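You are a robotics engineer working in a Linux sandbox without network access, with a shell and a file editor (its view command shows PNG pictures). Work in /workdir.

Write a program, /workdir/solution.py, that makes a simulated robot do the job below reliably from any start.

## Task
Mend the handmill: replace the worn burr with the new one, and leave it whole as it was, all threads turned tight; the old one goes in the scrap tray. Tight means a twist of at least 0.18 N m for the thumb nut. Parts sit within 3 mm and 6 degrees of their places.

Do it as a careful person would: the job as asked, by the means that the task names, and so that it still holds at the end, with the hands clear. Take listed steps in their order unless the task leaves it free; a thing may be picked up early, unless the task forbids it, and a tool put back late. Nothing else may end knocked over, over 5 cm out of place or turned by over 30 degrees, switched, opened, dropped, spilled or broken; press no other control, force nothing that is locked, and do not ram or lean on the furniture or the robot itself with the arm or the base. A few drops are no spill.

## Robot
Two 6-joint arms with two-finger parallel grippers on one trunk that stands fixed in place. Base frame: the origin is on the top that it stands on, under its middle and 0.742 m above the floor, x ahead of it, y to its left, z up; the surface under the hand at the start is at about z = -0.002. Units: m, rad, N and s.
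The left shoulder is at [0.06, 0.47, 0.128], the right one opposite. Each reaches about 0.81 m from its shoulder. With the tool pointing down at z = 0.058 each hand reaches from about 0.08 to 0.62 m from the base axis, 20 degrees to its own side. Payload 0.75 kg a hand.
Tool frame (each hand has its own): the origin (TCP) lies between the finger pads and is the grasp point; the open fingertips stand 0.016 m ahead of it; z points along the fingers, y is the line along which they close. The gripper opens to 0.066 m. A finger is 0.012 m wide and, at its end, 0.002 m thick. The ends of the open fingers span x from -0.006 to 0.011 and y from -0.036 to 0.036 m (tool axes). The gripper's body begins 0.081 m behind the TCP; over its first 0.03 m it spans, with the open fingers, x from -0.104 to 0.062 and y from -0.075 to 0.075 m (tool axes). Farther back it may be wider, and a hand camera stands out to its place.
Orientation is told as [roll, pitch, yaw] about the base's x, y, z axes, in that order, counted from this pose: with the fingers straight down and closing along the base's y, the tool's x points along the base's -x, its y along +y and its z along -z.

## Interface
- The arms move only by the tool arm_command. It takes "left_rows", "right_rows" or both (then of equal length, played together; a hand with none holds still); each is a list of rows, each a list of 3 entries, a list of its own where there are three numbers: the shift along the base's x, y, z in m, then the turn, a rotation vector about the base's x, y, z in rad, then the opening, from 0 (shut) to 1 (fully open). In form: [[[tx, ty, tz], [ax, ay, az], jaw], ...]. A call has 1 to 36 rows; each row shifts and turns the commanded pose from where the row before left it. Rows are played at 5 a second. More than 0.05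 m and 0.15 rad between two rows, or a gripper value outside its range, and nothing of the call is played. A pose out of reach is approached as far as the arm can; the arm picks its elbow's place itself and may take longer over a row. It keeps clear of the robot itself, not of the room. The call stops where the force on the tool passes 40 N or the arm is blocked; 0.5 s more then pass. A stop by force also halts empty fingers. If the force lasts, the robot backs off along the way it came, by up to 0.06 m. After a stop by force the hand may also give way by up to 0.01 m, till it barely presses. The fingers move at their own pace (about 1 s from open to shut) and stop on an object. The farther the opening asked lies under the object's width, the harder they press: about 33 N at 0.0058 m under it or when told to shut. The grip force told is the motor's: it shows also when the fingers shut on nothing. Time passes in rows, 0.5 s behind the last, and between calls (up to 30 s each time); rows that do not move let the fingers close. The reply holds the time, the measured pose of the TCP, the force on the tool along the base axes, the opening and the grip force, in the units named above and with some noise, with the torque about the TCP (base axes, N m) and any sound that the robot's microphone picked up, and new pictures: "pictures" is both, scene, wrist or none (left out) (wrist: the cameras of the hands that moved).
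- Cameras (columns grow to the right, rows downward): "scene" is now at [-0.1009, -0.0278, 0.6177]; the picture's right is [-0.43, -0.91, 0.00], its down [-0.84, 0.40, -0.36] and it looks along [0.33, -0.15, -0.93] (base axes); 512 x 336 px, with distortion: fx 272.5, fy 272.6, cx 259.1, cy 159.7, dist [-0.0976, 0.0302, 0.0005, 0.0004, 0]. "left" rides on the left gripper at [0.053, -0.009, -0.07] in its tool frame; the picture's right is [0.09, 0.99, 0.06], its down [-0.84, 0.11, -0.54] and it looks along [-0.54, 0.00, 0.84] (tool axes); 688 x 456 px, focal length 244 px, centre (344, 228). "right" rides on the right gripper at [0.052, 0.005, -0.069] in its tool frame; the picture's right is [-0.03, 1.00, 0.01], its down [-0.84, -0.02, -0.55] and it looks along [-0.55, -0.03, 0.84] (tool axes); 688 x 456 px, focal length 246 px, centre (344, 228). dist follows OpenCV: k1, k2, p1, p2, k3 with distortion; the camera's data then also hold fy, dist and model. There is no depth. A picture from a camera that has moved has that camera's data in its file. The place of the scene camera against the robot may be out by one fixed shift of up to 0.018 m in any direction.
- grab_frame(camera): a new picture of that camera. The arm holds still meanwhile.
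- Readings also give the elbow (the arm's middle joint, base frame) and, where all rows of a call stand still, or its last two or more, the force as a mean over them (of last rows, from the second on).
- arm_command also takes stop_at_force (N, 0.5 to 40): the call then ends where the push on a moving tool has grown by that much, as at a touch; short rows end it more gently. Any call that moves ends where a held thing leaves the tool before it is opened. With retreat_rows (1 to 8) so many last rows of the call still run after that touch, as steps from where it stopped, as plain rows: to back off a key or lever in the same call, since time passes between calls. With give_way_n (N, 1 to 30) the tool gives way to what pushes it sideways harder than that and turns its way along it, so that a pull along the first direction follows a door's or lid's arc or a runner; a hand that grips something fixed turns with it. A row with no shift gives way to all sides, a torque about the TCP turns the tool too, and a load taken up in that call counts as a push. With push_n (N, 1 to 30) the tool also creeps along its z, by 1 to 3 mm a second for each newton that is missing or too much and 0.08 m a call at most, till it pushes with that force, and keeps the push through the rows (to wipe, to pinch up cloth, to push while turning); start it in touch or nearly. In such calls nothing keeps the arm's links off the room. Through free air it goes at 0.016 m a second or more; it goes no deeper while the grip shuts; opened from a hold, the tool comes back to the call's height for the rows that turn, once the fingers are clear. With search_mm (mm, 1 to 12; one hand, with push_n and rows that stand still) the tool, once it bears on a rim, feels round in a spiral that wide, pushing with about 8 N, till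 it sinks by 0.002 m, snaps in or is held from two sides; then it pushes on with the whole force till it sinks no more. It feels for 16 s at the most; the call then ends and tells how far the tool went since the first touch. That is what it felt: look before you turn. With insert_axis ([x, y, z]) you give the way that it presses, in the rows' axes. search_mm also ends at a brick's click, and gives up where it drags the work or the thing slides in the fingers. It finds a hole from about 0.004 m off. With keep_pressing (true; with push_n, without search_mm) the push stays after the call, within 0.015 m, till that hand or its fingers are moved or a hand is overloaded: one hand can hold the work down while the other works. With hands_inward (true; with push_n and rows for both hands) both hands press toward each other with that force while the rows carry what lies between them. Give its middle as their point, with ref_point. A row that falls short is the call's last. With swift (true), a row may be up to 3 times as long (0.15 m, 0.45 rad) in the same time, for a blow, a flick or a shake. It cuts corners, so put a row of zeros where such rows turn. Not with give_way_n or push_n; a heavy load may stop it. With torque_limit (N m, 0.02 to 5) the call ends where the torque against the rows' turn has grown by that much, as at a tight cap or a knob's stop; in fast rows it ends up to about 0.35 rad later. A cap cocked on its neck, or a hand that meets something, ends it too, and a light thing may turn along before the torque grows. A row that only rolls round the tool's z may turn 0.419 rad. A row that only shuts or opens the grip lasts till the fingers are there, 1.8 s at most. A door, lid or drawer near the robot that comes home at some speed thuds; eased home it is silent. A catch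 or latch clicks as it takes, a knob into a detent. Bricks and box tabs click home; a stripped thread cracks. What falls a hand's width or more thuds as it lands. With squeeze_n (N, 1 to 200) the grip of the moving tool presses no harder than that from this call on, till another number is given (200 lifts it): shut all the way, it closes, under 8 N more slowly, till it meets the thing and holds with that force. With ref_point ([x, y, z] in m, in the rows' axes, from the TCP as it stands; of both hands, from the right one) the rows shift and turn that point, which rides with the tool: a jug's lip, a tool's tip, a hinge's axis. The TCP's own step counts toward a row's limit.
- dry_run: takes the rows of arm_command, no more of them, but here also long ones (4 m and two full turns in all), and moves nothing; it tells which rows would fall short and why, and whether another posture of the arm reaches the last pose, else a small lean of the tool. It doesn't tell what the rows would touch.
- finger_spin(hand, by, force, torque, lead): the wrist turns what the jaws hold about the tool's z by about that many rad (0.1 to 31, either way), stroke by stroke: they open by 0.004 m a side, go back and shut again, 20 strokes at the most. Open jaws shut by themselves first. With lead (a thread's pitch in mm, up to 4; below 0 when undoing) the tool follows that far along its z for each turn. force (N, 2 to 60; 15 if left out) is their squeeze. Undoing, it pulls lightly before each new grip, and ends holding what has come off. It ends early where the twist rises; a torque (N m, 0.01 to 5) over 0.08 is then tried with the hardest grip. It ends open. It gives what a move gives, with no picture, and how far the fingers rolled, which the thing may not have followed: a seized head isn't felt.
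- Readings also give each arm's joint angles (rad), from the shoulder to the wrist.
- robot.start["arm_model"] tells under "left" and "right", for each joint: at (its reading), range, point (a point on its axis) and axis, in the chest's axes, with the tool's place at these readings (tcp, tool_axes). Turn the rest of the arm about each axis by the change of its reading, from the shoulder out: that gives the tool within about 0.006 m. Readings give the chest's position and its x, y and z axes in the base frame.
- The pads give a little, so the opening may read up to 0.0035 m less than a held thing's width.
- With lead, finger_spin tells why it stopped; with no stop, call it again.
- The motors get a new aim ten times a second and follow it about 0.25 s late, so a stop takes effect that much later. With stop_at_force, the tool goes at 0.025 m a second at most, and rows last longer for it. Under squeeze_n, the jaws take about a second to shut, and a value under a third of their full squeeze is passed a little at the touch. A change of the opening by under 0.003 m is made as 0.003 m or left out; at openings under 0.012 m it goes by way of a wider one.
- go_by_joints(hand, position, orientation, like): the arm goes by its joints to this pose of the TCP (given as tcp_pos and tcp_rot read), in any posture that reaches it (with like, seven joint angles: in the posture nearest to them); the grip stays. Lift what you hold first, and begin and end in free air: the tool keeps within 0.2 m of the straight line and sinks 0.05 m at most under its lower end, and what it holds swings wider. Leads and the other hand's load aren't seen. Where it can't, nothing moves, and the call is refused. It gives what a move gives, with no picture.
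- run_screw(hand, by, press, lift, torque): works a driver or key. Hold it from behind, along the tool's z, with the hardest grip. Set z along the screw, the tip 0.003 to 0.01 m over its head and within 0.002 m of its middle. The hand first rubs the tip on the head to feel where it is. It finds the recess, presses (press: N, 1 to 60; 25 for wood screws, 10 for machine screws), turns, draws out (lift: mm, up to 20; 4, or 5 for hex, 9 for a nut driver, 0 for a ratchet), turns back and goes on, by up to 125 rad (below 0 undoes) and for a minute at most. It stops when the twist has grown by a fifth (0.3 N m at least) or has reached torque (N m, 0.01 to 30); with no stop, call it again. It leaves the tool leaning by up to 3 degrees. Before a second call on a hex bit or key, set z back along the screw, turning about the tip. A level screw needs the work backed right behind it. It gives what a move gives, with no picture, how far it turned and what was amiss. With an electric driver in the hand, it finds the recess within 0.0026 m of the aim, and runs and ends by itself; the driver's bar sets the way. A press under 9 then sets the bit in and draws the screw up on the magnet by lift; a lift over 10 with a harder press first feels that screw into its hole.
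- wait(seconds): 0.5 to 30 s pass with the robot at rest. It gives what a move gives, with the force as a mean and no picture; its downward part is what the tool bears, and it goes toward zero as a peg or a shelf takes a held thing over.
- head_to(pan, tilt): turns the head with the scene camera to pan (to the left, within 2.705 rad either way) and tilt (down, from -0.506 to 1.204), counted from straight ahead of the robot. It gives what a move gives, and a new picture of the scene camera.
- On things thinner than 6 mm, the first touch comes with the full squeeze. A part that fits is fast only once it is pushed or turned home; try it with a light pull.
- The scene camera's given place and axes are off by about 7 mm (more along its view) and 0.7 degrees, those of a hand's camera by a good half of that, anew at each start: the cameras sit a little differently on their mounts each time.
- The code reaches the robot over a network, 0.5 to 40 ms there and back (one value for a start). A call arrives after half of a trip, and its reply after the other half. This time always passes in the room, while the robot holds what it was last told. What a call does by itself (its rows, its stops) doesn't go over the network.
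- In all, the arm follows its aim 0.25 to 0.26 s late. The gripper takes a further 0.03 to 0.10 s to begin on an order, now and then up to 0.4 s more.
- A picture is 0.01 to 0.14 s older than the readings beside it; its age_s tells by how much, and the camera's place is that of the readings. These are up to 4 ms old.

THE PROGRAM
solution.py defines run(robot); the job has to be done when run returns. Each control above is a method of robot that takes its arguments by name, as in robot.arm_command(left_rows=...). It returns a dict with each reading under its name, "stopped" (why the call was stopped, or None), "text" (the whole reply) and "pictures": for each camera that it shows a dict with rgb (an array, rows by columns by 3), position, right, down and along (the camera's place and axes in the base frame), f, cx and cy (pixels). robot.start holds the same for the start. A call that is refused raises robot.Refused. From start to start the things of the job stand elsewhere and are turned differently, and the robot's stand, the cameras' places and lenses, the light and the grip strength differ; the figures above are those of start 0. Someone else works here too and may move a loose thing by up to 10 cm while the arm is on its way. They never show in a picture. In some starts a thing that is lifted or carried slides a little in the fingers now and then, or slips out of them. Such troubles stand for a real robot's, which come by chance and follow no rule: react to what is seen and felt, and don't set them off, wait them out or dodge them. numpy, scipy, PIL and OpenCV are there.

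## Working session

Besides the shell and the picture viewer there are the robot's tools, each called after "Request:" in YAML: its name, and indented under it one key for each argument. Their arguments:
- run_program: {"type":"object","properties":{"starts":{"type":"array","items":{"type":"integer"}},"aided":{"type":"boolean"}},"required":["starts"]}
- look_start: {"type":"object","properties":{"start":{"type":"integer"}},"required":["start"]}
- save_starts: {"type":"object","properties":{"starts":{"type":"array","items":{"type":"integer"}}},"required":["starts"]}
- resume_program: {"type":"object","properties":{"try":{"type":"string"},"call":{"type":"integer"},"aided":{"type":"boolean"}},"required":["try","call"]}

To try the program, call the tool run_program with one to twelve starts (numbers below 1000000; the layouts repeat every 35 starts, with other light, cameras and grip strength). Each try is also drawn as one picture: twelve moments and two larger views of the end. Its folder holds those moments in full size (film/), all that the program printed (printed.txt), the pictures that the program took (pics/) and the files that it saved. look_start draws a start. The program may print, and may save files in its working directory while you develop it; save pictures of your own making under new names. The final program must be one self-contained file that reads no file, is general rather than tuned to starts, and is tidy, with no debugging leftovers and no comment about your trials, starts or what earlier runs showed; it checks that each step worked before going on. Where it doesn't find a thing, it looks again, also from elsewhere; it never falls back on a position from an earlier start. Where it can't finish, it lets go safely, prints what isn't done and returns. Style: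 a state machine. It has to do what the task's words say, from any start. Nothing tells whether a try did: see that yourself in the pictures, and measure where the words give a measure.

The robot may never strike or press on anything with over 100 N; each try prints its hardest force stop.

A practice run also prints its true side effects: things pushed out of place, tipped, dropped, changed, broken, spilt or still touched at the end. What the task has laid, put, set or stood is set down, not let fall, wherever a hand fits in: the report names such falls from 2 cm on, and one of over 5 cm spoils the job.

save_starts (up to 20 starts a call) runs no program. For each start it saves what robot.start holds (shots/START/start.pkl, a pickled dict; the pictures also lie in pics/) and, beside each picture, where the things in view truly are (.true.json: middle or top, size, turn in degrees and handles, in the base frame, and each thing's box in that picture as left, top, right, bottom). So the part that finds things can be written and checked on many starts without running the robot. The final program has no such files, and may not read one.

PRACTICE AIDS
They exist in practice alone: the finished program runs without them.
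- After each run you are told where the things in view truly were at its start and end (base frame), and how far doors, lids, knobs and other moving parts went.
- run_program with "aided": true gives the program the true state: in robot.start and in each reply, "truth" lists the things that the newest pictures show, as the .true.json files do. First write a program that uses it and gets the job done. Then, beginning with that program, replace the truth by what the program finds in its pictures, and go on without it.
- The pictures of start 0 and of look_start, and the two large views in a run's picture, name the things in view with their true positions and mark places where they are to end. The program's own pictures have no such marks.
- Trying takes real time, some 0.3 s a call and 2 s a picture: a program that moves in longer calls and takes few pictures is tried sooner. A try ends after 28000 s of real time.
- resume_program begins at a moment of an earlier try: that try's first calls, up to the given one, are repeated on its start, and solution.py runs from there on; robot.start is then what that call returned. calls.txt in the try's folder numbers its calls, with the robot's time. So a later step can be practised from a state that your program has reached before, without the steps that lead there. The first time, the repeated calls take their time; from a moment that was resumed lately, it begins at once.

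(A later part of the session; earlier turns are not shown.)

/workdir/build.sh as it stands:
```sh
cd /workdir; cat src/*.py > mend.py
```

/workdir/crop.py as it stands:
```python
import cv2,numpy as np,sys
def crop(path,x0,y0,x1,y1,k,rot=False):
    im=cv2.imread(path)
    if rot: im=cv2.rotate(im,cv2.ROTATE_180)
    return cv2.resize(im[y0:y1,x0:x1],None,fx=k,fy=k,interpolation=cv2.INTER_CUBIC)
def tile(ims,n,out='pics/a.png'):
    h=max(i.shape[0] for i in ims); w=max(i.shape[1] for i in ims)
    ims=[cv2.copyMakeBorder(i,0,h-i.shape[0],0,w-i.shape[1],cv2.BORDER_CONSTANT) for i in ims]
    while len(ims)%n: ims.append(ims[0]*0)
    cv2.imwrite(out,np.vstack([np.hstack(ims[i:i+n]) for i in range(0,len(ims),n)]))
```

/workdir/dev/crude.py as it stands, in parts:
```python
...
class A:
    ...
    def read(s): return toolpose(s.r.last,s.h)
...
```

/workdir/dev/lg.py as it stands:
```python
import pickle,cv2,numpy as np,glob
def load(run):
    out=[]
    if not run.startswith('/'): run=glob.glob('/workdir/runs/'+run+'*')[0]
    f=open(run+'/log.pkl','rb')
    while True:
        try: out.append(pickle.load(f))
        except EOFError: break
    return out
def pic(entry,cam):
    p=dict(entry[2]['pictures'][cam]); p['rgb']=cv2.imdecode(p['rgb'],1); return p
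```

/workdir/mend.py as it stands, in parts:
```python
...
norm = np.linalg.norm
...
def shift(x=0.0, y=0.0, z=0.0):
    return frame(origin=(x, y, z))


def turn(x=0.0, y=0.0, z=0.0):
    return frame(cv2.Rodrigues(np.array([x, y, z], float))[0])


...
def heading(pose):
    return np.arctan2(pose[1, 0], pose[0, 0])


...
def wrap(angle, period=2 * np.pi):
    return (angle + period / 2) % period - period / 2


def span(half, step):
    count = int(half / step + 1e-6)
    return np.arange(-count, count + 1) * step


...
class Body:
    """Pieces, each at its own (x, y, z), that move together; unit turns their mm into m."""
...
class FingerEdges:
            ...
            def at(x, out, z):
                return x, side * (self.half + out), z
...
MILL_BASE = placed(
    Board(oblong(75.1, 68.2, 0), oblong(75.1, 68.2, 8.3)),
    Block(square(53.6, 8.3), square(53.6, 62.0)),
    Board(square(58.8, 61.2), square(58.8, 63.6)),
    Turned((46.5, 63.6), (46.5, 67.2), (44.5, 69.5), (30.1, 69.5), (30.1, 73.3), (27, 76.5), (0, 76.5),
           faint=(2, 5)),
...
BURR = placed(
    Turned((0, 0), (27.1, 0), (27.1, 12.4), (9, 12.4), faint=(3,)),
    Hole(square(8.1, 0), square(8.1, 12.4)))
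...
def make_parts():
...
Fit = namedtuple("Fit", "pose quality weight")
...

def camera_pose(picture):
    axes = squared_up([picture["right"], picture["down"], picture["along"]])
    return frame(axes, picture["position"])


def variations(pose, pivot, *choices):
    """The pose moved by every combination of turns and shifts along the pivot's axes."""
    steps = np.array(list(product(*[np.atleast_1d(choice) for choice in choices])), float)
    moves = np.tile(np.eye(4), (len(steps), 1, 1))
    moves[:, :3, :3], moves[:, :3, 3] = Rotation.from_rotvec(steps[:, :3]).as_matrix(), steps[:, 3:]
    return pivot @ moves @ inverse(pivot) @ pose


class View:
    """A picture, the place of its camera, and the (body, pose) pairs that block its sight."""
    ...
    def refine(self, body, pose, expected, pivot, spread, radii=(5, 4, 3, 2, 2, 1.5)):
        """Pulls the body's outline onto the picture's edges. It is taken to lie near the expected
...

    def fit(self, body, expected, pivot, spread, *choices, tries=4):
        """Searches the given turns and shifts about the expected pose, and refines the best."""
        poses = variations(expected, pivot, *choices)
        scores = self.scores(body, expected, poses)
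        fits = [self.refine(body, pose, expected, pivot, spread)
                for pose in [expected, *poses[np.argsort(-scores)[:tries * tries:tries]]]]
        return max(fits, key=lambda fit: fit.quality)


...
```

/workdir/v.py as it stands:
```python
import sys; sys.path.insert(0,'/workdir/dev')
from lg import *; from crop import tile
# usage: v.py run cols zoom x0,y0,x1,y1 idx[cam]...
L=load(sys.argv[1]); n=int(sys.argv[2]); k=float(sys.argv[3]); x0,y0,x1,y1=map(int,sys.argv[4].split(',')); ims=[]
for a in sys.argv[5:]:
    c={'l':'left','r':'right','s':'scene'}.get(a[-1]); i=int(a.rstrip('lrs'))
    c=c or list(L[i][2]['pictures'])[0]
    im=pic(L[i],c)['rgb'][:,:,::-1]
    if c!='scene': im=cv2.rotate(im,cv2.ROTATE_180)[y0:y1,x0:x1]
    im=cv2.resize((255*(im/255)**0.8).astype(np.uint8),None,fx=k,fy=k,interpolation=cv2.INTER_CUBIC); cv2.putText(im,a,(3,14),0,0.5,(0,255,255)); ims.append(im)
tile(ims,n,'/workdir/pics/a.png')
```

View /workdir/runs/010_start0/film.png

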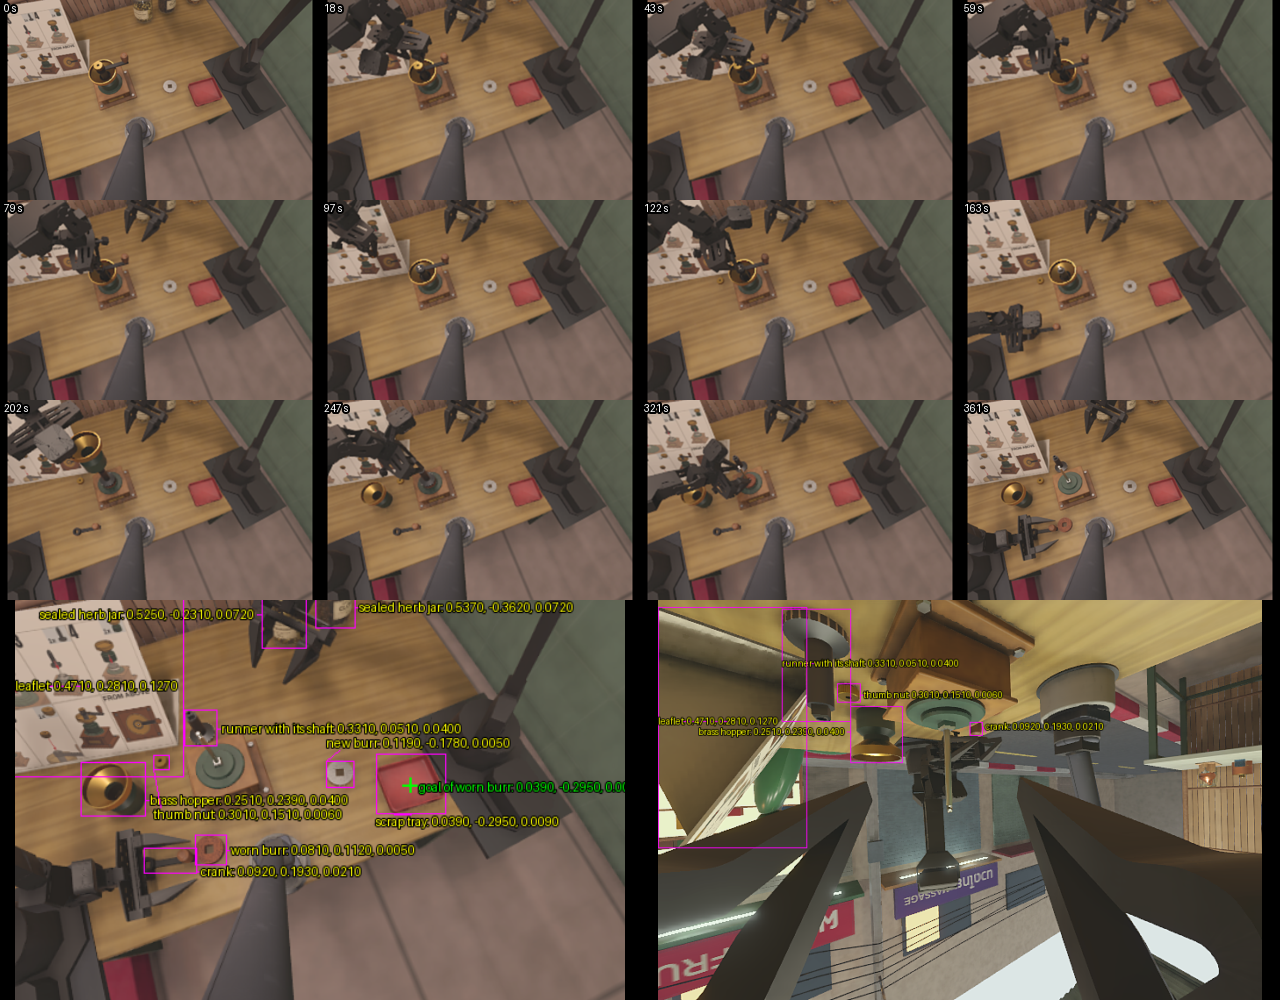

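```bash
cd /workdir && python3 v.py 010 3 0.7 0,0,688,456 65 77 84 88 110 125 168 218 282 && cat dev/ba1.py | head -80
```

```text
import sys; sys.path.insert(0,'/workdir/dev'); sys.path.insert(0,'/workdir')
exec(open('/workdir/src/a_geom.py').read()+open('/workdir/src/c_view.py').read())
import pickle,geo,crude,kin
from lg import *; from crop import tile; from base import truth
G=dict(a0=75.3,b0=68.4,h0=6.7,a1=53.1,b1=54.2,a2=59,b2=59.1,h1=57.5,h2=61.9,rd=46.5,zd=65.5,rd2=44.5,zd2=68,rb=30.5,zb0=69.5,zb1=73.5,rb2=27.5,pa=7.3,pz=81,pa2=4.8,pz2=85,sr=3.9,sz=182,sr2=3,sz2=183.5,
 br=27.05,bh=12.45,ba=8,
 ur=27,uz=7,us=11,uz1=16,uz2=72.7,ua=7.3,uz3=82,ua2=5.8,uz4=84.1,ub=4.7,
 hr=34.8,hz=33,hn=23,hz1=42.5,hz2=52,hR=45.5,hz3=68.5,hz4=84.1,hi=42.5,hz5=70.8,hni=19.1,hz6=52,
 cr=14.5,ch=12.45,ca=8,cw=6,cz=7.3,cl=90,kx=83.5,k0=5.2,kz0=17,k1=9.3,kz1=22,k2=10.8,kz2=34,k3=9,kz3=42,
 nr=14.3,nz=5,nh=15.55,nb=4.2)
G.update(pickle.load(open('/workdir/dev/g1.pkl','rb')))
if 'h00' not in G: G.update(h00=0,h0=8.5,cw=6,cl=90,kx=83.5,k0=5.5,kz0=16.5,k1=9.3,kz1=20,k2=10.8,kz2=34,k3=8.5,kz3=42,rd2=44.5,zd2=69,zd=67)
FIX=dict(h00=.3,kx=.3,k2=.3,br=.1,bh=.1,ur=.3,uz4=.1,uz2=.2,hR=.1,hz4=.1,cr=.1,ch=.1,nh=.1,zb0=.2)
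SEAT=dict(worn=76.5,new=76.5,runner=88.9,brass=69.5,crank=161.7,thumb=174.1)
def shapes(g):
    g=type('g',(),g); S={}
    S['base']=placed(Board(oblong(g.a0,g.b0,g.h00),oblong(g.a0,g.b0,g.h0)),Block(oblong(g.a1,g.b1,g.h0),oblong(g.a1,g.b1,g.h1+1)),Board(oblong(g.a2,g.b2,g.h1),oblong(g.a2,g.b2,g.h2)),
        Turned((g.rd,g.h2),(g.rd,g.zd),(g.rd-2,g.zb0),(g.rb,g.zb0),(g.rb,g.zb1),(27,76.5),(0,76.5),faint=(2,5)),Block(square(g.pa,76.5),square(g.pa,g.pz)),Block(square(g.pa,g.pz),square(g.pa2,g.pz2)),
        Turned((g.sr,g.pz2),(g.sr,g.sz),(g.sr2,g.sz2),(0,g.sz2),faint=(0,1)))
    S['worn']=S['new']=placed(Turned((0,0),(g.br,0),(g.br,g.bh),(9,g.bh),faint=(3,)),Hole(square(g.ba,0),square(g.ba,g.bh)))
    S['runner']=placed(Turned((0,0),(g.ur,0),(g.ur,g.uz),(g.us,g.uz1),(g.us,g.uz2),(0,g.uz2)),Block(square(g.ua,g.uz2),square(g.ua,g.uz3)),Block(square(g.ua,g.uz3),square(g.ua2,g.uz4)),Turned((g.ub,g.uz4)))
    S['brass']=placed(Turned((g.hr,0),(g.hr,g.hz),(g.hn,g.hz1),(g.hn,g.hz2),(g.hR,g.hz3),(g.hR,g.hz4),(g.hi,g.hz4),(g.hi,g.hz5),(g.hni,g.hz6),(0,g.hz6-10)))
    S['crank']=placed(Turned((0,0),(g.cr,0),(g.cr,g.ch),(8,g.ch),(8,0),faint=(3,4)),Hole(square(g.ca,0),square(g.ca,g.ch)))+placed(Board(oblong(g.cl,g.cw,0),oblong(g.cl,g.cw,g.cz)),x=50.5)+placed(Turned((g.k0,g.cz),(g.k0,g.kz0),(g.k1,g.kz1),(g.k2,g.kz2),(g.k3,g.kz3),(0,44.5),faint=(1,3)),x=g.kx)
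    S['thumb']=placed(Turned((10,0),(10,g.nz),(g.nr,g.nz),(g.nr,g.nh),(g.nb,g.nh),(0,g.nh),faint=(0,1)))
    return S
def draw(im,view,body,pose,k,col=(0,255,0)):
    for u in (view.project(apply(pose,view.outline(body,pose)[0]))+0.5)*k-0.5: cv2.circle(im,tuple(np.round(u*8).astype(int)),8,col,-1,cv2.LINE_AA,3)
def mk(S,names): return Body([(p,at+[0,0,SEAT.get(n,0)*(names[0]=='base')]) for n in names for p,at in S[n]])
M=shift(.205,.031,-.002)@turn(z=np.radians(-94))
def collect():
  O=[]; S=shapes(G); th=pickle.load(open('/workdir/dev/th0.pkl','rb'))
  for run in ('004','010'):
    L=load(run); st=L[0][2]; CT={}
    for h in ('left','right'):
        p=pic(L[0],h); v=View(p,inverse(geo.toolpose(st,h))@camera_pose(p)); r=span(.009,.001)
        f=v.fit(Body(placed(FingerEdges(.066))),np.eye(4),v.pose,[.009]*3+[.005]*3,0,0,0,r,r,span(.01,.002)); CT[h]=inverse(f.pose)@v.pose; print(h,f.quality,CT[h][:3,3])
    for i,(n,kw,r) in enumerate(L):
        if 'left_tcp_pos' in r: last=r
        for h in r['pictures']:
            if h=='scene' or i==0 or (run=='010' and (i>295 or h=='right' and i not in(63,111,169,227,291))): continue
            K=kin.Kin(st,h); T=geo.toolpose(last,h); e=crude.feats(K,K.ik(T,np.array(last[h+'_joint angles'])[K.use]))@th[h]; T=moved(T,e)
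            v=View(pic(L[i],h),T@CT[h]); fing=(fingers(last[h+'_finger_gap']),T); on=['base']; loose=[]
            for nm,hh in dict(worn=6.2,new=6.2,runner=42,brass=42,crank=22.2,thumb=7.8).items():
                t=truth(r,nm)
                if run=='004' and not t and nm!='worn': t=dict(new=dict(centre=[.119,-.178,.005],yaw=-20),crank=dict(centre=[.203,-.01,.182],yaw=-94),thumb=dict(centre=[.205,.031,.181],yaw=0)).get(nm)
                if not t:
                    if run=='004' or nm=='worn' and i<250: on.append(nm)
                    continue
                P=shift(*t['centre'])@turn(z=np.radians(t['yaw']))@turn(y=np.radians(t.get('tilt',4))*(nm=='crank'))@shift(-.040*(nm=='crank'),0,-hh*MM)
                if norm((P-M)[:3,3]-[0,0,SEAT[nm]*MM])<0.002 and nm in('worn','runner','brass'): on.append(nm)
                elif norm(P[:3,3]-v.pose[:3,3])<0.26: loose.append([[nm],P])
            items=[[on,M]]+loose; keep=[]
            for it in items:
                v.blockers=[fing]+[(mk(S,o[0]),o[1]) for o in items if o is not it]
                r3=span(.005,.00125)
                f=v.fit(mk(S,it[0]),it[1],it[1],[.03]*3+[.004]*3,0,span(.06,.03)*1 if it[0][0]=='crank' else 0,0,r3,r3,r3,tries=2)
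                if f.quality>0.25: it[1]=f.pose; keep.append(it)
            for it in keep: O.append(dict(tag=f'{run}_{i}{h[0]}',v=v,it=it,items=items,fing=fing,exp=it[1]))
  return O
def ba(O,rads):
    keys=list(G); G0=dict(G)
    for rad in rads:
        S=shapes(G); SS=[shapes({**G,k:G[k]+1e-3}) for k in keys]; pr=np.array([1/FIX.get(k,2)**2*(30 if k in FIX else 1) for k in keys]); H=np.diag(pr); b=pr*np.array([G0[k]-G[k] for k in keys]); Q={}
        for o in O:
            v=o['v']; names,pose=o['it']; v.blockers=[o['fing']]+[(mk(S,x[0]),x[1]) for x in o['items'] if x is not o['it']]; B=mk(S,names)
            f=v.refine(B,pose,o['exp'],pose,[.03]*3+[.004]*3,(rad,))
            if f.pose is None: continue
            pose=o['it'][1]=f.pose; o['q']=f.quality; Q.setdefault(names[0],[]).append(f.quality)
            eye=apply(inverse(pose),v.pose[:3,3]); P,Tn=B.edges(eye); seen=np.flatnonzero(~B.hides(P,eye)&v.shows(apply(pose,P))); seen=seen[np.unique(v.project(apply(pose,P[seen]))//2.5@[1,1000],return_index=True)[1]]; W=apply(pose,P[seen]); uv=v.project(W)
            n=(v.project(apply(pose,P[seen]+1e-5*Tn[seen]))-uv)@[[0,1],[-1,0]]; n/=norm(n,axis=1,keepdims=True); d,w=v.match(uv,n,rad); w=w/(1+(d/(.6*rad))**2)**2
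            Jp=np.array([((v.project(W+1e-5*m)-uv)*n).sum(1)/1e-5 for m in [np.cross(a,W-pose[:3,3]) for a in np.eye(3)]+list(np.eye(3))]).T; Jg=np.zeros((len(W),len(keys)))
            for j,k in enumerate(keys):
                own='brass' if k[0]=='h' and k not in('h0','h1','h2') else {'u':'runner','c':'crank','k':'crank','n':'thumb'}.get(k[0],'worn' if k in('br','bh','ba') else 'base')
                if own not in names and not(own=='worn' and 'new' in names): continue
                P2=mk(SS[j],names).edges(eye)[0]
                if len(P2)==len(P): Jg[:,j]=((v.project(apply(pose,P2[seen]))-uv)*n).sum(1)/1e-3
            A=np.linalg.inv(Jp.T@(Jp*w[:,None])+np.diag([500]*3+[3e4]*3)); C=Jg.T@(Jp*w[:,None])
            H+=Jg.T@(Jg*w[:,None])-C@A@C.T; b+=Jg.T@(w*d)-C@A@Jp.T@(w*d)
        x=np.linalg.solve(H,b)
        for k,dx in zip(keys,x): G[k]+=float(dx)*1.3
```

View /workdir/pics/a.png

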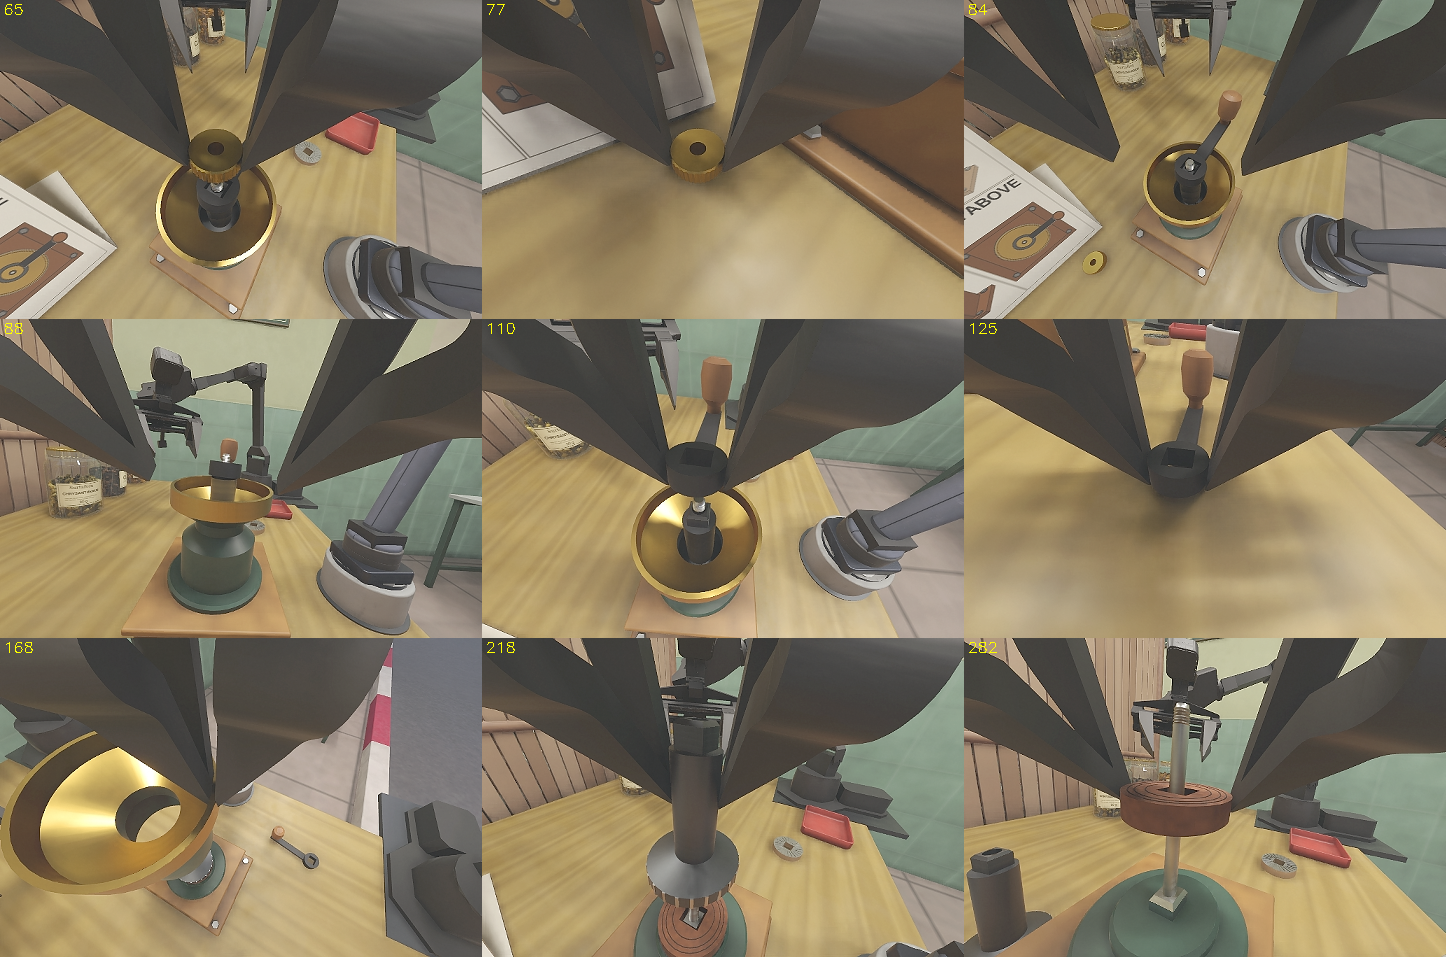

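```bash
cd /workdir && for r in 017 018 019; do echo == $r; tail -25 runs/${r}_start0/solution.py | cut -c1-200; tail -22 runs/${r}_start0/printed.txt | cut -c1-220; done
```

```text
== 017
            C=L.K.fk(x)[0]; rows.append([list((C-L.cmd)[:3,3]),list(rvec(C@inv(L.cmd))),0]); L.cmd=C
        r=robot.arm_command(left_rows=rows)
        if r['stopped']: print(r['stopped']); raise SystemExit
    off=np.zeros(6); Rm=L.read()[:3,:3]; D=[]
    def go(p,n=1,tol=0.0005):
        nonlocal off
        qt=L.K.ik(frame(Rm,p),L.q())
        for i in range(n):
            q0=q(); m=int(np.linalg.norm(p-L.read()[:3,3])/0.004)
            play([q0+(qt-q0)*(k+1)/m+off+0.5*a*(-1)**(k-m) for k in range(m)]+[qt+off+a*(-1)**k*(1-k/6) for k in range(7)])
            D.append(c()-L.read()[:3,3]); e=L.read()[:3,3]-p
            if n==1 or np.linalg.norm(e*[1,1,0.3])<tol: break
            off+=(qt-q())*(0.9 if np.linalg.norm(e)>0.003 else 0.4)
        return i+1
    def sh(tag):
        t=tr(); r=robot.last
        print(robot.n,tag,np.round((L.read()[:3,3]+np.mean(D[-8:],0)-[.205,.031,0])*1e3,1),t['centre'],t['yaw'],t['tilt'],r['left_ft_force'],extra(r) or '')
    go(L.read()[:3,3],4)
    for z in np.linspace(c()[2],ztop,5)[:-1]: go(np.array([.205,.031,z])-np.mean(D[-8:],0),3,0.001)
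    for o in (0,)+offs+tuple(-x for x in offs):
        go(np.r_[L.read()[:2,3],ztop-np.mean(D[-8:],0)[2]])
        p=np.array([.205+o*1e-3,.031,ztop])-np.mean(D[-8:],0)
        n=go(p,8); sh('off %s n %d'%(o,n))
        go(p-[0,0,depth]); sh('    down')
        if o==0: L.pic(); R.pic()
    T crank [0.203, -0.011, 0.218] -94.0 6 [0.19, 0.246]
2 pic right
21 off 0 n 8 [  0.2  -1.2 197.4] [0.203, -0.01, 0.197] -94.0 7 [0.8, -2.6, 0.7] 
22     down [ -0.1  -0.9 178.5] [0.202, -0.009, 0.179] -94.0 6 [0.8, -4.6, 4.5] 
23 pic left
24 pic right
31 off 1 n 6 [  1.5  -0.3 197.2] [0.204, -0.009, 0.196] -95.0 9 [0.6, -2.6, 0.3] 
32     down [  0.2  -1.3 178.7] [0.202, -0.01, 0.179] -95.0 9 [-0.5, -1.1, 2.6] 
36 off 2 n 3 [  2.   -0.1 196.2] [0.204, -0.009, 0.196] -95.0 10 [0.4, -2.5, -0.2] 
37     down [  1.2  -1.2 178.3] [0.202, -0.01, 0.179] -95.0 9 [0.3, -3.1, 4.0] 
39 off 3 n 1 [  3.   -0.2 196.1] [0.205, -0.009, 0.196] -95.0 9 [-0.1, -0.9, -1.6] 
40     down [  3.8  -2.1 187.4] [0.205, -0.011, 0.189] -95.0 8 [0.7, -1.7, 9.3] 
43 off 4 n 2 [  4.3  -0.2 197.4] [0.206, -0.009, 0.197] -95.0 10 [1.0, -3.8, 0.5] 
44     down [  3.9  -1.1 187.6] [0.205, -0.01, 0.189] -95.0 8 [1.6, -3.7, 7.7] 
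51 off -1 n 6 [ -1.1  -0.3 197.9] [0.2, -0.009, 0.198] -95.0 10 [-0.6, 0.2, -1.3] 
52     down [ -0.2  -1.6 178.4] [0.201, -0.01, 0.179] -95.0 9 [1.4, -3.2, 2.9] 
61 off -2 n 8 [ -1.6  -1.6 197.1] [0.2, -0.01, 0.197] -95.0 9 [0.3, -1.2, -0.7] 
62     down [ -0.2  -1.3 178.1] [0.201, -0.01, 0.179] -95.0 9 [1.6, -3.8, -0.3] 
71 off -3 n 8 [ -2.9  -0.3 197.1] [0.198, -0.009, 0.197] -95.0 10 [0.6, -0.6, -0.6] 
72     down [ -0.3  -1.5 178.1] [0.201, -0.01, 0.179] -95.0 9 [2.5, -5.5, -0.7] 
76 off -4 n 3 [ -4.6   0.  197.1] [0.197, -0.009, 0.197] -95.0 10 [1.1, -2.4, 0.5] 
77     down [ -0.8  -1.4 178.4] [0.201, -0.01, 0.179] -95.0 9 [1.7, -4.1, 3.6] 
== 018
            C=L.K.fk(x)[0]; rows.append([list((C-L.cmd)[:3,3]),list(rvec(C@inv(L.cmd))),0]); L.cmd=C
        r=robot.arm_command(left_rows=rows)
        if r['stopped']: print(r['stopped']); raise SystemExit
    off=np.zeros(6); Rm=L.read()[:3,:3]; D=[]
    def go(p,n=1,tol=0.0005):
        nonlocal off
        qt=L.K.ik(frame(Rm,p),L.q())
        for i in range(n):
            q0=q(); m=int(np.linalg.norm(p-L.read()[:3,3])/0.004)
            play([q0+(qt-q0)*(k+1)/m+off+0.5*a*(-1)**(k-m) for k in range(m)]+[qt+off+a*(-1)**k*(1-k/6) for k in range(7)])
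            D.append(c()-L.read()[:3,3]); e=L.read()[:3,3]-p
            if n==1 or np.linalg.norm(e*[1,1,0.3])<tol: break
            off+=(qt-q())*(0.9 if np.linalg.norm(e)>0.003 else 0.4)
        return i+1
    def sh(tag):
        t=tr(); r=robot.last
        print(robot.n,tag,np.round((L.read()[:3,3]+np.mean(D[-8:],0)-[.205,.031,0])*1e3,1),t['centre'],t['yaw'],t['tilt'],r['left_ft_force'],extra(r) or '')
    go(L.read()[:3,3],4)
    for z in np.linspace(c()[2],ztop,5)[:-1]: go(np.array([.205,.031,z])-np.mean(D[-8:],0),3,0.001)
    for o in (0,)+offs+tuple(-x for x in offs):
        go(np.r_[L.read()[:2,3],ztop-np.mean(D[-8:],0)[2]])
        p=np.array([.205+o*1e-3,.031,ztop])-np.mean(D[-8:],0)
        n=go(p,8); sh('off %s n %d'%(o,n))
        go(p-[0,0,depth]); sh('    down')
        if o==0: L.pic(); R.pic()
1 pic left
    T worn [0.205, 0.032, 0.081] -94.0 0 [0.075, 0.087]
2 pic right
stopped in row 4 (left hand): the force on the tool passed its limit at 48 N (the readings are from after the stop); the commanded pose is now the measured one
== 019
        nonlocal off
        qt=L.K.ik(frame(Rm,p),L.q())
        for i in range(n):
            q0=q(); m=int(np.linalg.norm(p-L.read()[:3,3])/0.004)
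            play([q0+(qt-q0)*(k+1)/m+off+0.5*a*(-1)**(k-m) for k in range(m)]+[qt+off+a*(-1)**k*(1-k/6) for k in range(7)])
            D.append(c()-L.read()[:3,3]); e=L.read()[:3,3]-p
            if n==1 or np.linalg.norm(e*[1,1,0.3])<tol: break
            off+=(qt-q())*(0.9 if np.linalg.norm(e)>0.003 else 0.4)
        return i+1
    def sh(tag):
        t=tr(); r=robot.last; k=truth(r,'crank')
        print(robot.n,tag,np.round(L.true()[:3,3]*1e3,1),t['centre'],t['yaw'],t['tilt'],'crank',k['yaw'],k['tilt'],r['left_ft_force'],r['left_moment'][2],'q6',L.q()[5],'lag %.3f'%rvec(L.cmd@inv(L.read
    L.show=lambda *a:None; L.R=np.eye(3); L.p=np.zeros(3)
    roll(L,-2.6); Rm=L.aim(frame(orient(-1.25,0,-2.6),L.true()[:3,3]))[:3,:3]
    go(L.read()[:3,3],4)
    go(np.array([.205,.031,.2])-np.mean(D[-8:],0),3,0.001)
    p=np.array([.2065,.031,.194])-np.mean(D[-8:],0)
    go(p,8); sh('above'); go(p-[0,0,0.012]); sh('down'); R.pic()
    for k in range(12):
        r=roll(L,5.2,-0.001,torque_limit=0.3); sh('roll')
        if r['stopped']: break
        L.grip(0.62); roll(L,-5.2); go(p-[0,0,0.007+0.001*k],3,0.001); L.grip(0)
    for k in range(4):
        roll(L,0.02); sh('more')
    R.pic()
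1 pic left
    T thumb [0.207, 0.027, 0.201] 91.0 1 [0.193, 0.209]
2 pic right
11 above [205.9  30.3 210.2] [0.206, 0.03, 0.194] -120.0 1 crank -94.0 7 [2.0, -5.6, 0.8] -0.02 q6 2.637 lag 0.004 0.0271 
12 down [204.9  30.7 203.8] [0.205, 0.031, 0.188] -120.0 0 crank -94.0 7 [1.2, -4.0, 7.3] -0.01 q6 2.637 lag 0.007 0.0271 
13 pic right
14 roll [205.3  31.6 202.1] [0.205, 0.031, 0.187] -55.0 0 crank -94.0 7 [-1.8, 2.6, -3.1] 0.07 q6 -2.566 lag -0.006 0.0271 
21 roll [205.8  31.  203.2] [0.205, 0.031, 0.186] 7.0 0 crank -94.0 7 [-2.4, 4.5, -0.8] 0.06 q6 -2.569 lag -0.003 0.0271 
26 roll [205.   31.6 202.5] [0.205, 0.031, 0.185] 66.0 0 crank -94.0 7 [-2.6, 4.9, 0.1] 0.08 q6 -2.566 lag -0.005 0.0271 
32 roll [206.   30.9 198.2] [0.205, 0.031, 0.184] 127.0 0 crank -94.0 7 [-1.6, 2.8, -0.4] 0.05 q6 -2.564 lag -0.008 0.0271 
38 roll [206.   31.  197.9] [0.205, 0.031, 0.183] -173.0 0 crank -94.0 7 [-2.0, 1.2, -1.4] 0.1 q6 -2.567 lag -0.003 0.0271 
43 roll [206.3  30.4 197. ] [0.205, 0.031, 0.182] -113.0 0 crank -94.0 6 [-1.3, 2.0, -0.9] 0.1 q6 -2.571 lag -0.001 0.0271 
48 roll [206.5  30.2 195.7] [0.205, 0.031, 0.181] -52.0 0 crank -94.0 4 [-1.4, 2.1, -1.0] 0.08 q6 -2.569 lag -0.004 0.0271 
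53 roll [204.8  31.9 194. ] [0.205, 0.031, 0.18] 7.0 0 crank -95.0 1 [-1.2, 3.5, -0.1] 0.09 q6 -2.564 lag -0.007 0.0271 
59 roll [196.3  36.1 195.5] [0.205, 0.031, 0.18] -92.0 0 crank -95.0 0 [-5.2, 8.0, 2.3] -0.14 q6 0.822 lag 0.000 0.0238 stopped in row 7 (left hand): the torque grew by the amount asked; the commanded pose is now the mea
60 more [189.9  40.6 196.4] [0.205, 0.031, 0.18] -92.0 0 crank -95.0 0 [-1.0, 1.5, -0.8] -0.04 q6 0.827 lag 0.000 0.0 stopped in row 1 (left hand): the held thing left the tool; the commanded pose is now the measured one
61 more [189.9  40.6 196.4] [0.205, 0.031, 0.18] -92.0 0 crank -95.0 0 [0.4, 0.2, 0.1] 0.07 q6 0.815 lag -0.008 0.0 
62 more [189.9  40.6 196.4] [0.205, 0.031, 0.18] -92.0 0 crank -95.0 0 [-0.8, 0.6, 0.0] -0.01 q6 0.794 lag -0.007 0.0 
63 more [189.9  40.6 196.4] [0.205, 0.031, 0.18] -92.0 0 crank -95.0 0 [0.0, 0.2, 0.5] 0.03 q6 0.773 lag -0.006 0.0 
64 pic right
```

```bash
cd /workdir && python3 - <<'E'
import cv2
from crop import tile
tile([cv2.resize(cv2.imread(f'shots/{s}/pics/000_scene.png'),None,fx=.55,fy=.55,interpolation=cv2.INTER_AREA) for s in range(35)],6)
E
```

```text
(no output)
```

View /workdir/pics/a.png

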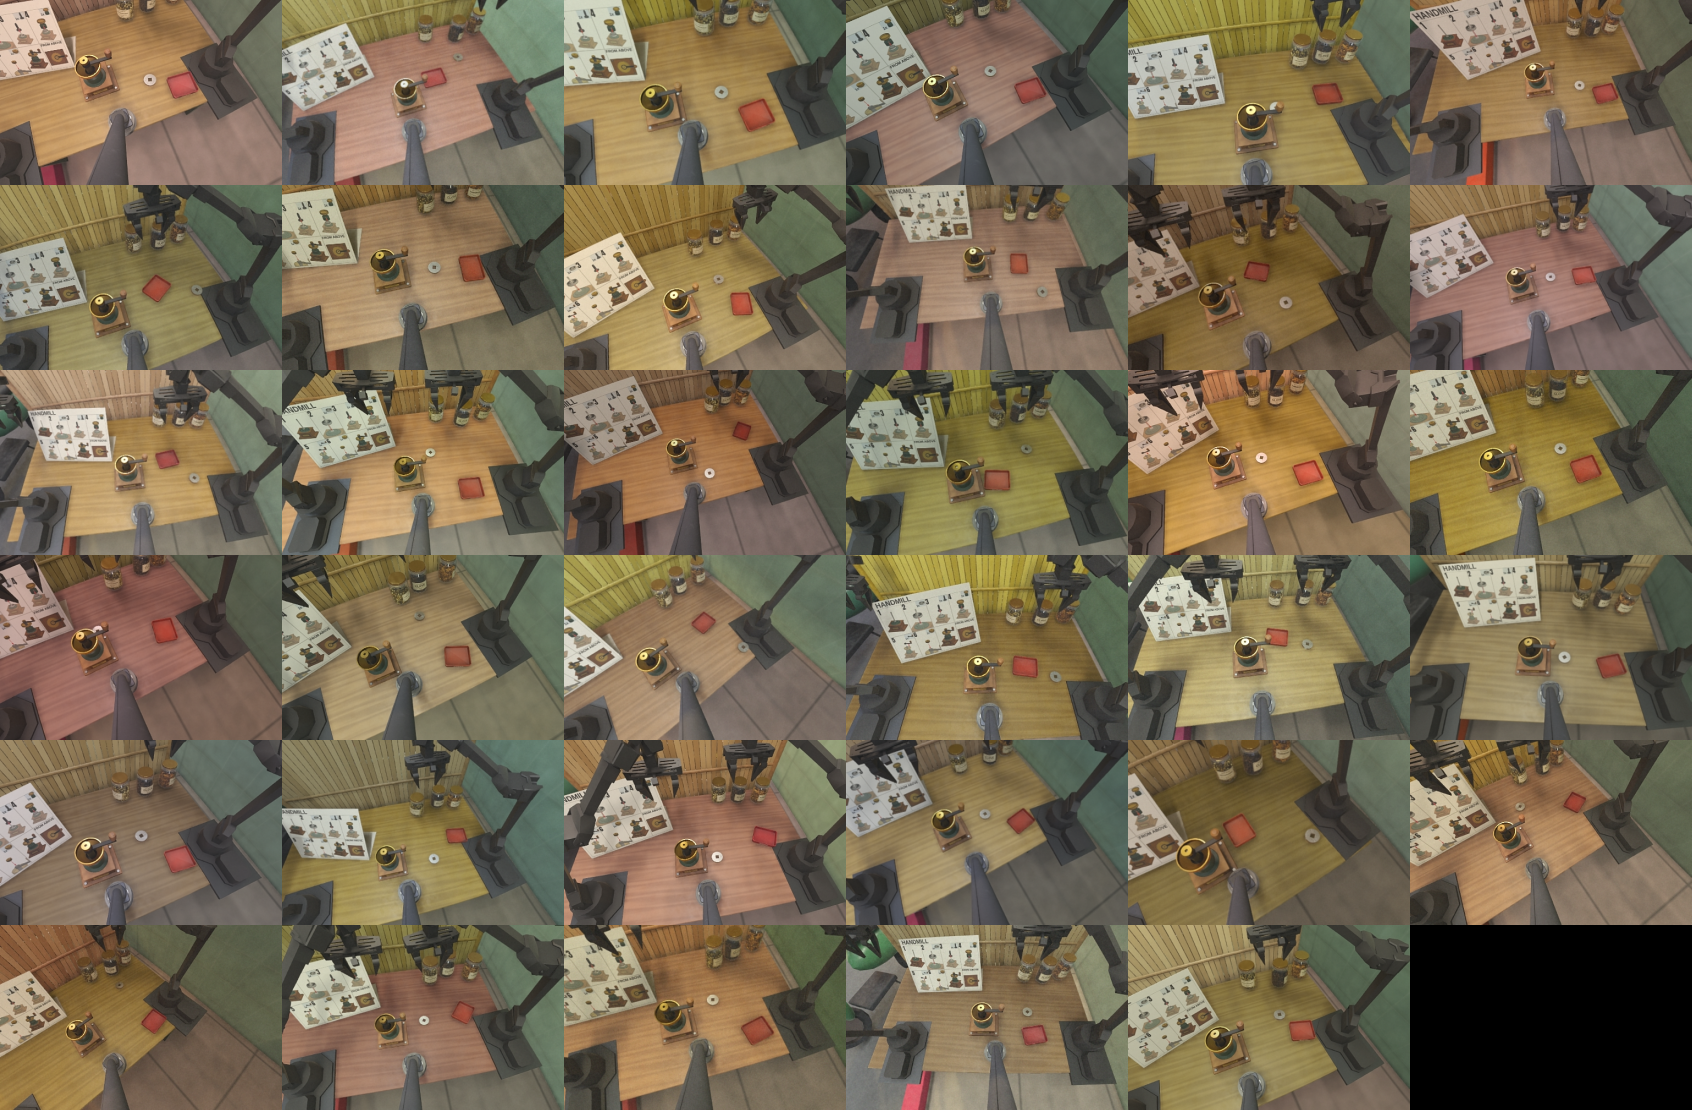

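```bash
cd /workdir && python3 - <<'E'
s=open('src/c_view.py').read()
i=s.index('    def fit(self, body, expected')
s=s[:i]+'''    def fit(self, body, expected, pivot, spread, poses, tries=3):
        """Refines the expected pose and the likeliest of many others, and returns the best."""
        scores = self.scores(body, expected, poses)
        fits = [self.refine(body, pose, expected, pivot, spread)
                for pose in [expected, *poses[np.argsort(-scores)[:tries * tries:tries]]]]
        return max(fits, key=lambda fit: fit.quality)

    def best(self, body, pose, *choices):
        poses = variations(pose, pose, *choices)
        scores = self.scores(body, pose, poses)
        return Fit(poses[scores.argmax()], scores.max(), None)

    def search(self, body, middle, half, ways, cell=0.06):
        """Fits, best first, of a body that stands anywhere in a level field round a middle."""
        core = Body([(piece, at) for piece, at in body.pieces if isinstance(piece, Turned) and not at[0]],
                    body.unit)
        step = 1.2 * norm(middle - self.pose[:3, 3]) / self.picture["f"]
        around, near = span(cell / 2 + step, step), span(step, step)
        places = [self.best(core, shift(*middle + [x, y, 0]), 0, 0, 0, around, around, 0)
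                  for x, y in product(span(half[0], cell), span(half[1], cell))]
        fits = []
        for place in ranked(places)[:8]:
            pose = ranked(self.best(body, place.pose @ turn(z=yaw), 0, 0, span(0.4, 0.05), near, near, near)
                          for yaw in np.arange(0, 6.28 / ways, np.pi / 4))[0].pose
            fits.append(self.refine(body, pose, pose, pose, [0.015, 0.015, 0.1, 0.01, 0.01, 3 * step]))
        return ranked(fits)


'''
s=s.replace('''def camera_pose(picture):''','''def ranked(fits):
    return sorted(fits, key=lambda fit: -fit.quality)


def camera_pose(picture):''').replace('''        fits = [self.refine(body, pose, expected, pivot, spread)
                for pose in [expected, *poses[np.argsort(-scores)[:tries * tries:tries]]]]
        return max(fits, key=lambda fit: fit.quality)
''','''        return ranked(self.refine(body, pose, expected, pivot, spread)
                      for pose in [expected, *poses[np.argsort(-scores)[:tries * tries:tries]]])[0]
''')
open('src/c_view.py','w').write(s)
E
sh build.sh
cat > dev/t_scene.py <<'E'
import sys,pickle,time; sys.path.insert(0,'/workdir/dev'); sys.path.insert(0,'/workdir')
from mend import *; from dims import D
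np.set_printoptions(precision=1,suppress=True,linewidth=170)
P=make_parts(); mill=Body(MILL_BASE+[(p,at+[0,0,x.seat]) for x in P[:5] for p,at in x.pieces])
for s in range(int(sys.argv[1]),35,2):
    st=pickle.load(open(f'/workdir/shots/{s}/start.pkl','rb')); p=st['pictures']['scene']; v=View(p,camera_pose(p)); t=time.time()
    F=v.search(mill,np.array([.22,0,0]),(.2,.36),1); t1=time.time()-t; T=D[s]['brass hopper']; z=D[s]['leaflet']['foot_top_z'][0]
    e=F[0].pose[:3,3]-[*T['centre'][:2],z]; far=[f.quality for f in F if f.pose is not None and norm((f.pose-F[0].pose)[:3,3])>.03]
    o=f"{s} mill {F[0].quality:.2f} next {max(far+[0]):.2f} {e*1e3} {np.degrees(wrap(heading(F[0].pose)-np.radians(T['yaw']))):.0f} t{t1:.1f}"
    F=v.search(Body(BURR),np.array([.2,0,F[0].pose[2,3]]),(.24,.42),4); T=D[s]['new burr']; e=F[0].pose[:3,3]-[*T['centre'][:2],z];far=[f.quality for f in F if f.pose is not None and norm((f.pose-F[0].pose)[:3,3])>.03]
    print(o,f"| burr {F[0].quality:.2f} next {max(far+[0]):.2f} {e*1e3}")
E
export OMP_NUM_THREADS=1 OPENBLAS_NUM_THREADS=1; python3 dev/t_scene.py 0 > /tmp/a & python3 dev/t_scene.py 1 > /tmp/b; wait; sort -n /tmp/a /tmp/b
```

```text
0 mill 0.74 next 0.33 [12.6  5.2 10.4] -2 t2.7 | burr 0.68 next 0.43 [12.5  4.6  6.9]
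1 mill 0.64 next 0.27 [-18.9  -4.7  -6.2] -2 t2.6 | burr 0.63 next 0.43 [-13.3  -9.1 -10.5]
2 mill 0.67 next 0.26 [ 11.4  13.6 -24.8] -0 t2.6 | burr 0.66 next 0.39 [ 13.1   5.6 -23. ]
3 mill 0.73 next 0.35 [  5.6  -5.8 -24.2] -1 t2.6 | burr 0.76 next 0.57 [  6.8 -15.  -26.6]
4 mill 0.62 next 0.30 [  0.7 -15.3  26.7] -0 t2.7 | burr 0.46 next 0.39 [ -0.2 -14.2  29.2]
5 mill 0.63 next 0.24 [-4.7 -9.4 -3.5] -3 t2.5 | burr 0.58 next 0.35 [  3.1 -13.5 -11.8]
6 mill 0.67 next 0.39 [12.5 -8.9 -7.5] -1 t2.5 | burr 0.80 next 0.39 [  9.7 -12.1 -12.5]
7 mill 0.72 next 0.28 [-12.5  -5.3  -7.8] -1 t2.8 | burr 0.73 next 0.42 [-13.3  -8.3 -10.1]
8 mill 0.62 next 0.23 [-14.8  -7.    7.7] -0 t2.5 | burr 0.51 next 0.50 [-13.3  -5.1   2.7]
9 mill 0.58 next 0.30 [-14.3  -6.4   2.5] -3 t2.5 | burr 0.66 next 0.48 [-10.2 -14.1  -3.8]
10 mill 0.67 next 0.28 [-20.3  -8.1  21.6] -1 t2.6 | burr 0.65 next 0.45 [-19.5  -5.5  18.5]
11 mill 0.63 next 0.35 [22.3  0.2 -8.2] -3 t2.5 | burr 0.46 next 0.40 [ 64.2 175.   -9.8]
12 mill 0.66 next 0.30 [-9.7 -2.  -2.3] -2 t2.6 | burr 0.65 next 0.46 [-5.4  1.4 -9.6]
13 mill 0.64 next 0.27 [ -6.9   2.  -14.2] -3 t2.5 | burr 0.64 next 0.45 [ -3.8  -5.3 -19.6]
14 mill 0.64 next 0.28 [-4.9 19.8  4.1] -2 t2.4 | burr 0.70 next 0.50 [-1.3 20.5 -7.8]
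15 mill 0.61 next 0.32 [-21.1  -4.6  15. ] -1 t2.5 | burr 0.71 next 0.39 [-26.2   1.7  11.9]
16 mill 0.71 next 0.28 [  7.4 -14.5 -13.6] -1 t2.6 | burr 0.57 next 0.43 [  8.2 -21.9 -19.4]
17 mill 0.70 next 0.32 [-2.6 16.3 -6.2] -0 t2.6 | burr 0.65 next 0.45 [-4.   8.9 -5. ]
18 mill 0.64 next 0.30 [ 7.8 -7.9  8.9] 0 t2.6 | burr 0.49 next 0.39 [36.7 67.1  3.9]
19 mill 0.65 next 0.30 [ 19.5  19.5 -20.1] 0 t2.6 | burr 0.64 next 0.44 [ 22.3   9.  -19.2]
20 mill 0.65 next 0.32 [  0.1 -12.6  16.1] -1 t2.5 | burr 0.59 next 0.47 [ 0.1 -6.7 17.8]
21 mill 0.58 next 0.26 [ -5.2 -17.  -10.8] -4 t2.5 | burr 0.68 next 0.49 [ -2.8 -25.8 -15.8]
22 mill 0.61 next 0.31 [-21.2  -4.5  19.5] -0 t2.5 | burr 0.60 next 0.46 [-24.2   3.4  21.5]
23 mill 0.63 next 0.31 [ -6.7  -9.8 -10.9] -1 t2.6 | burr 0.69 next 0.46 [ -5.  -11.8 -10.4]
24 mill 0.44 next 0.35 [11.5  5.8 13.1] -0 t2.6 | burr 0.69 next 0.41 [ 1.4  3.9 15.6]
25 mill 0.68 next 0.31 [ -6.1   0.1 -25.6] -1 t2.4 | burr 0.74 next 0.41 [ -2.5 -10.  -34. ]
26 mill 0.66 next 0.30 [-10.1 -13.6 -13.6] -0 t2.5 | burr 0.65 next 0.52 [ -8.2 -18.5 -17.4]
27 mill 0.65 next 0.31 [ -9.2 -18.    9.5] -3 t2.5 | burr 0.66 next 0.46 [-14.3 -13.9  11. ]
28 mill 0.45 next 0.31 [  4.4  20.4 -11. ] -2 t2.7 | burr 0.64 next 0.40 [-8.2  9.4 -3.9]
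29 mill 0.68 next 0.37 [-21.5 -18.    8.2] -4 t2.6 | burr 0.66 next 0.41 [-28.3 -18.6   5.7]
30 mill 0.69 next 0.33 [  7.1  -6.4 -15.2] -1 t2.4 | burr 0.58 next 0.50 [  8.1  -6.8 -16.9]
31 mill 0.67 next 0.29 [ -1.5  12.4 -27.9] -1 t2.5 | burr 0.63 next 0.44 [  1.8   3.4 -29.7]
32 mill 0.50 next 0.49 [-5.2  0.9 19.6] -83 t2.7 | burr 0.60 next 0.44 [-5.7  6.8 25.5]
33 mill 0.60 next 0.36 [ -8.4 -16.6  -2.3] 0 t2.5 | burr 0.61 next 0.45 [ -2.8 -18.4  -6.7]
34 mill 0.68 next 0.45 [-15.5  -8.1  28.6] -1 t2.6 | burr 0.63 next 0.38 [-22.8   6.7  28.3]
```

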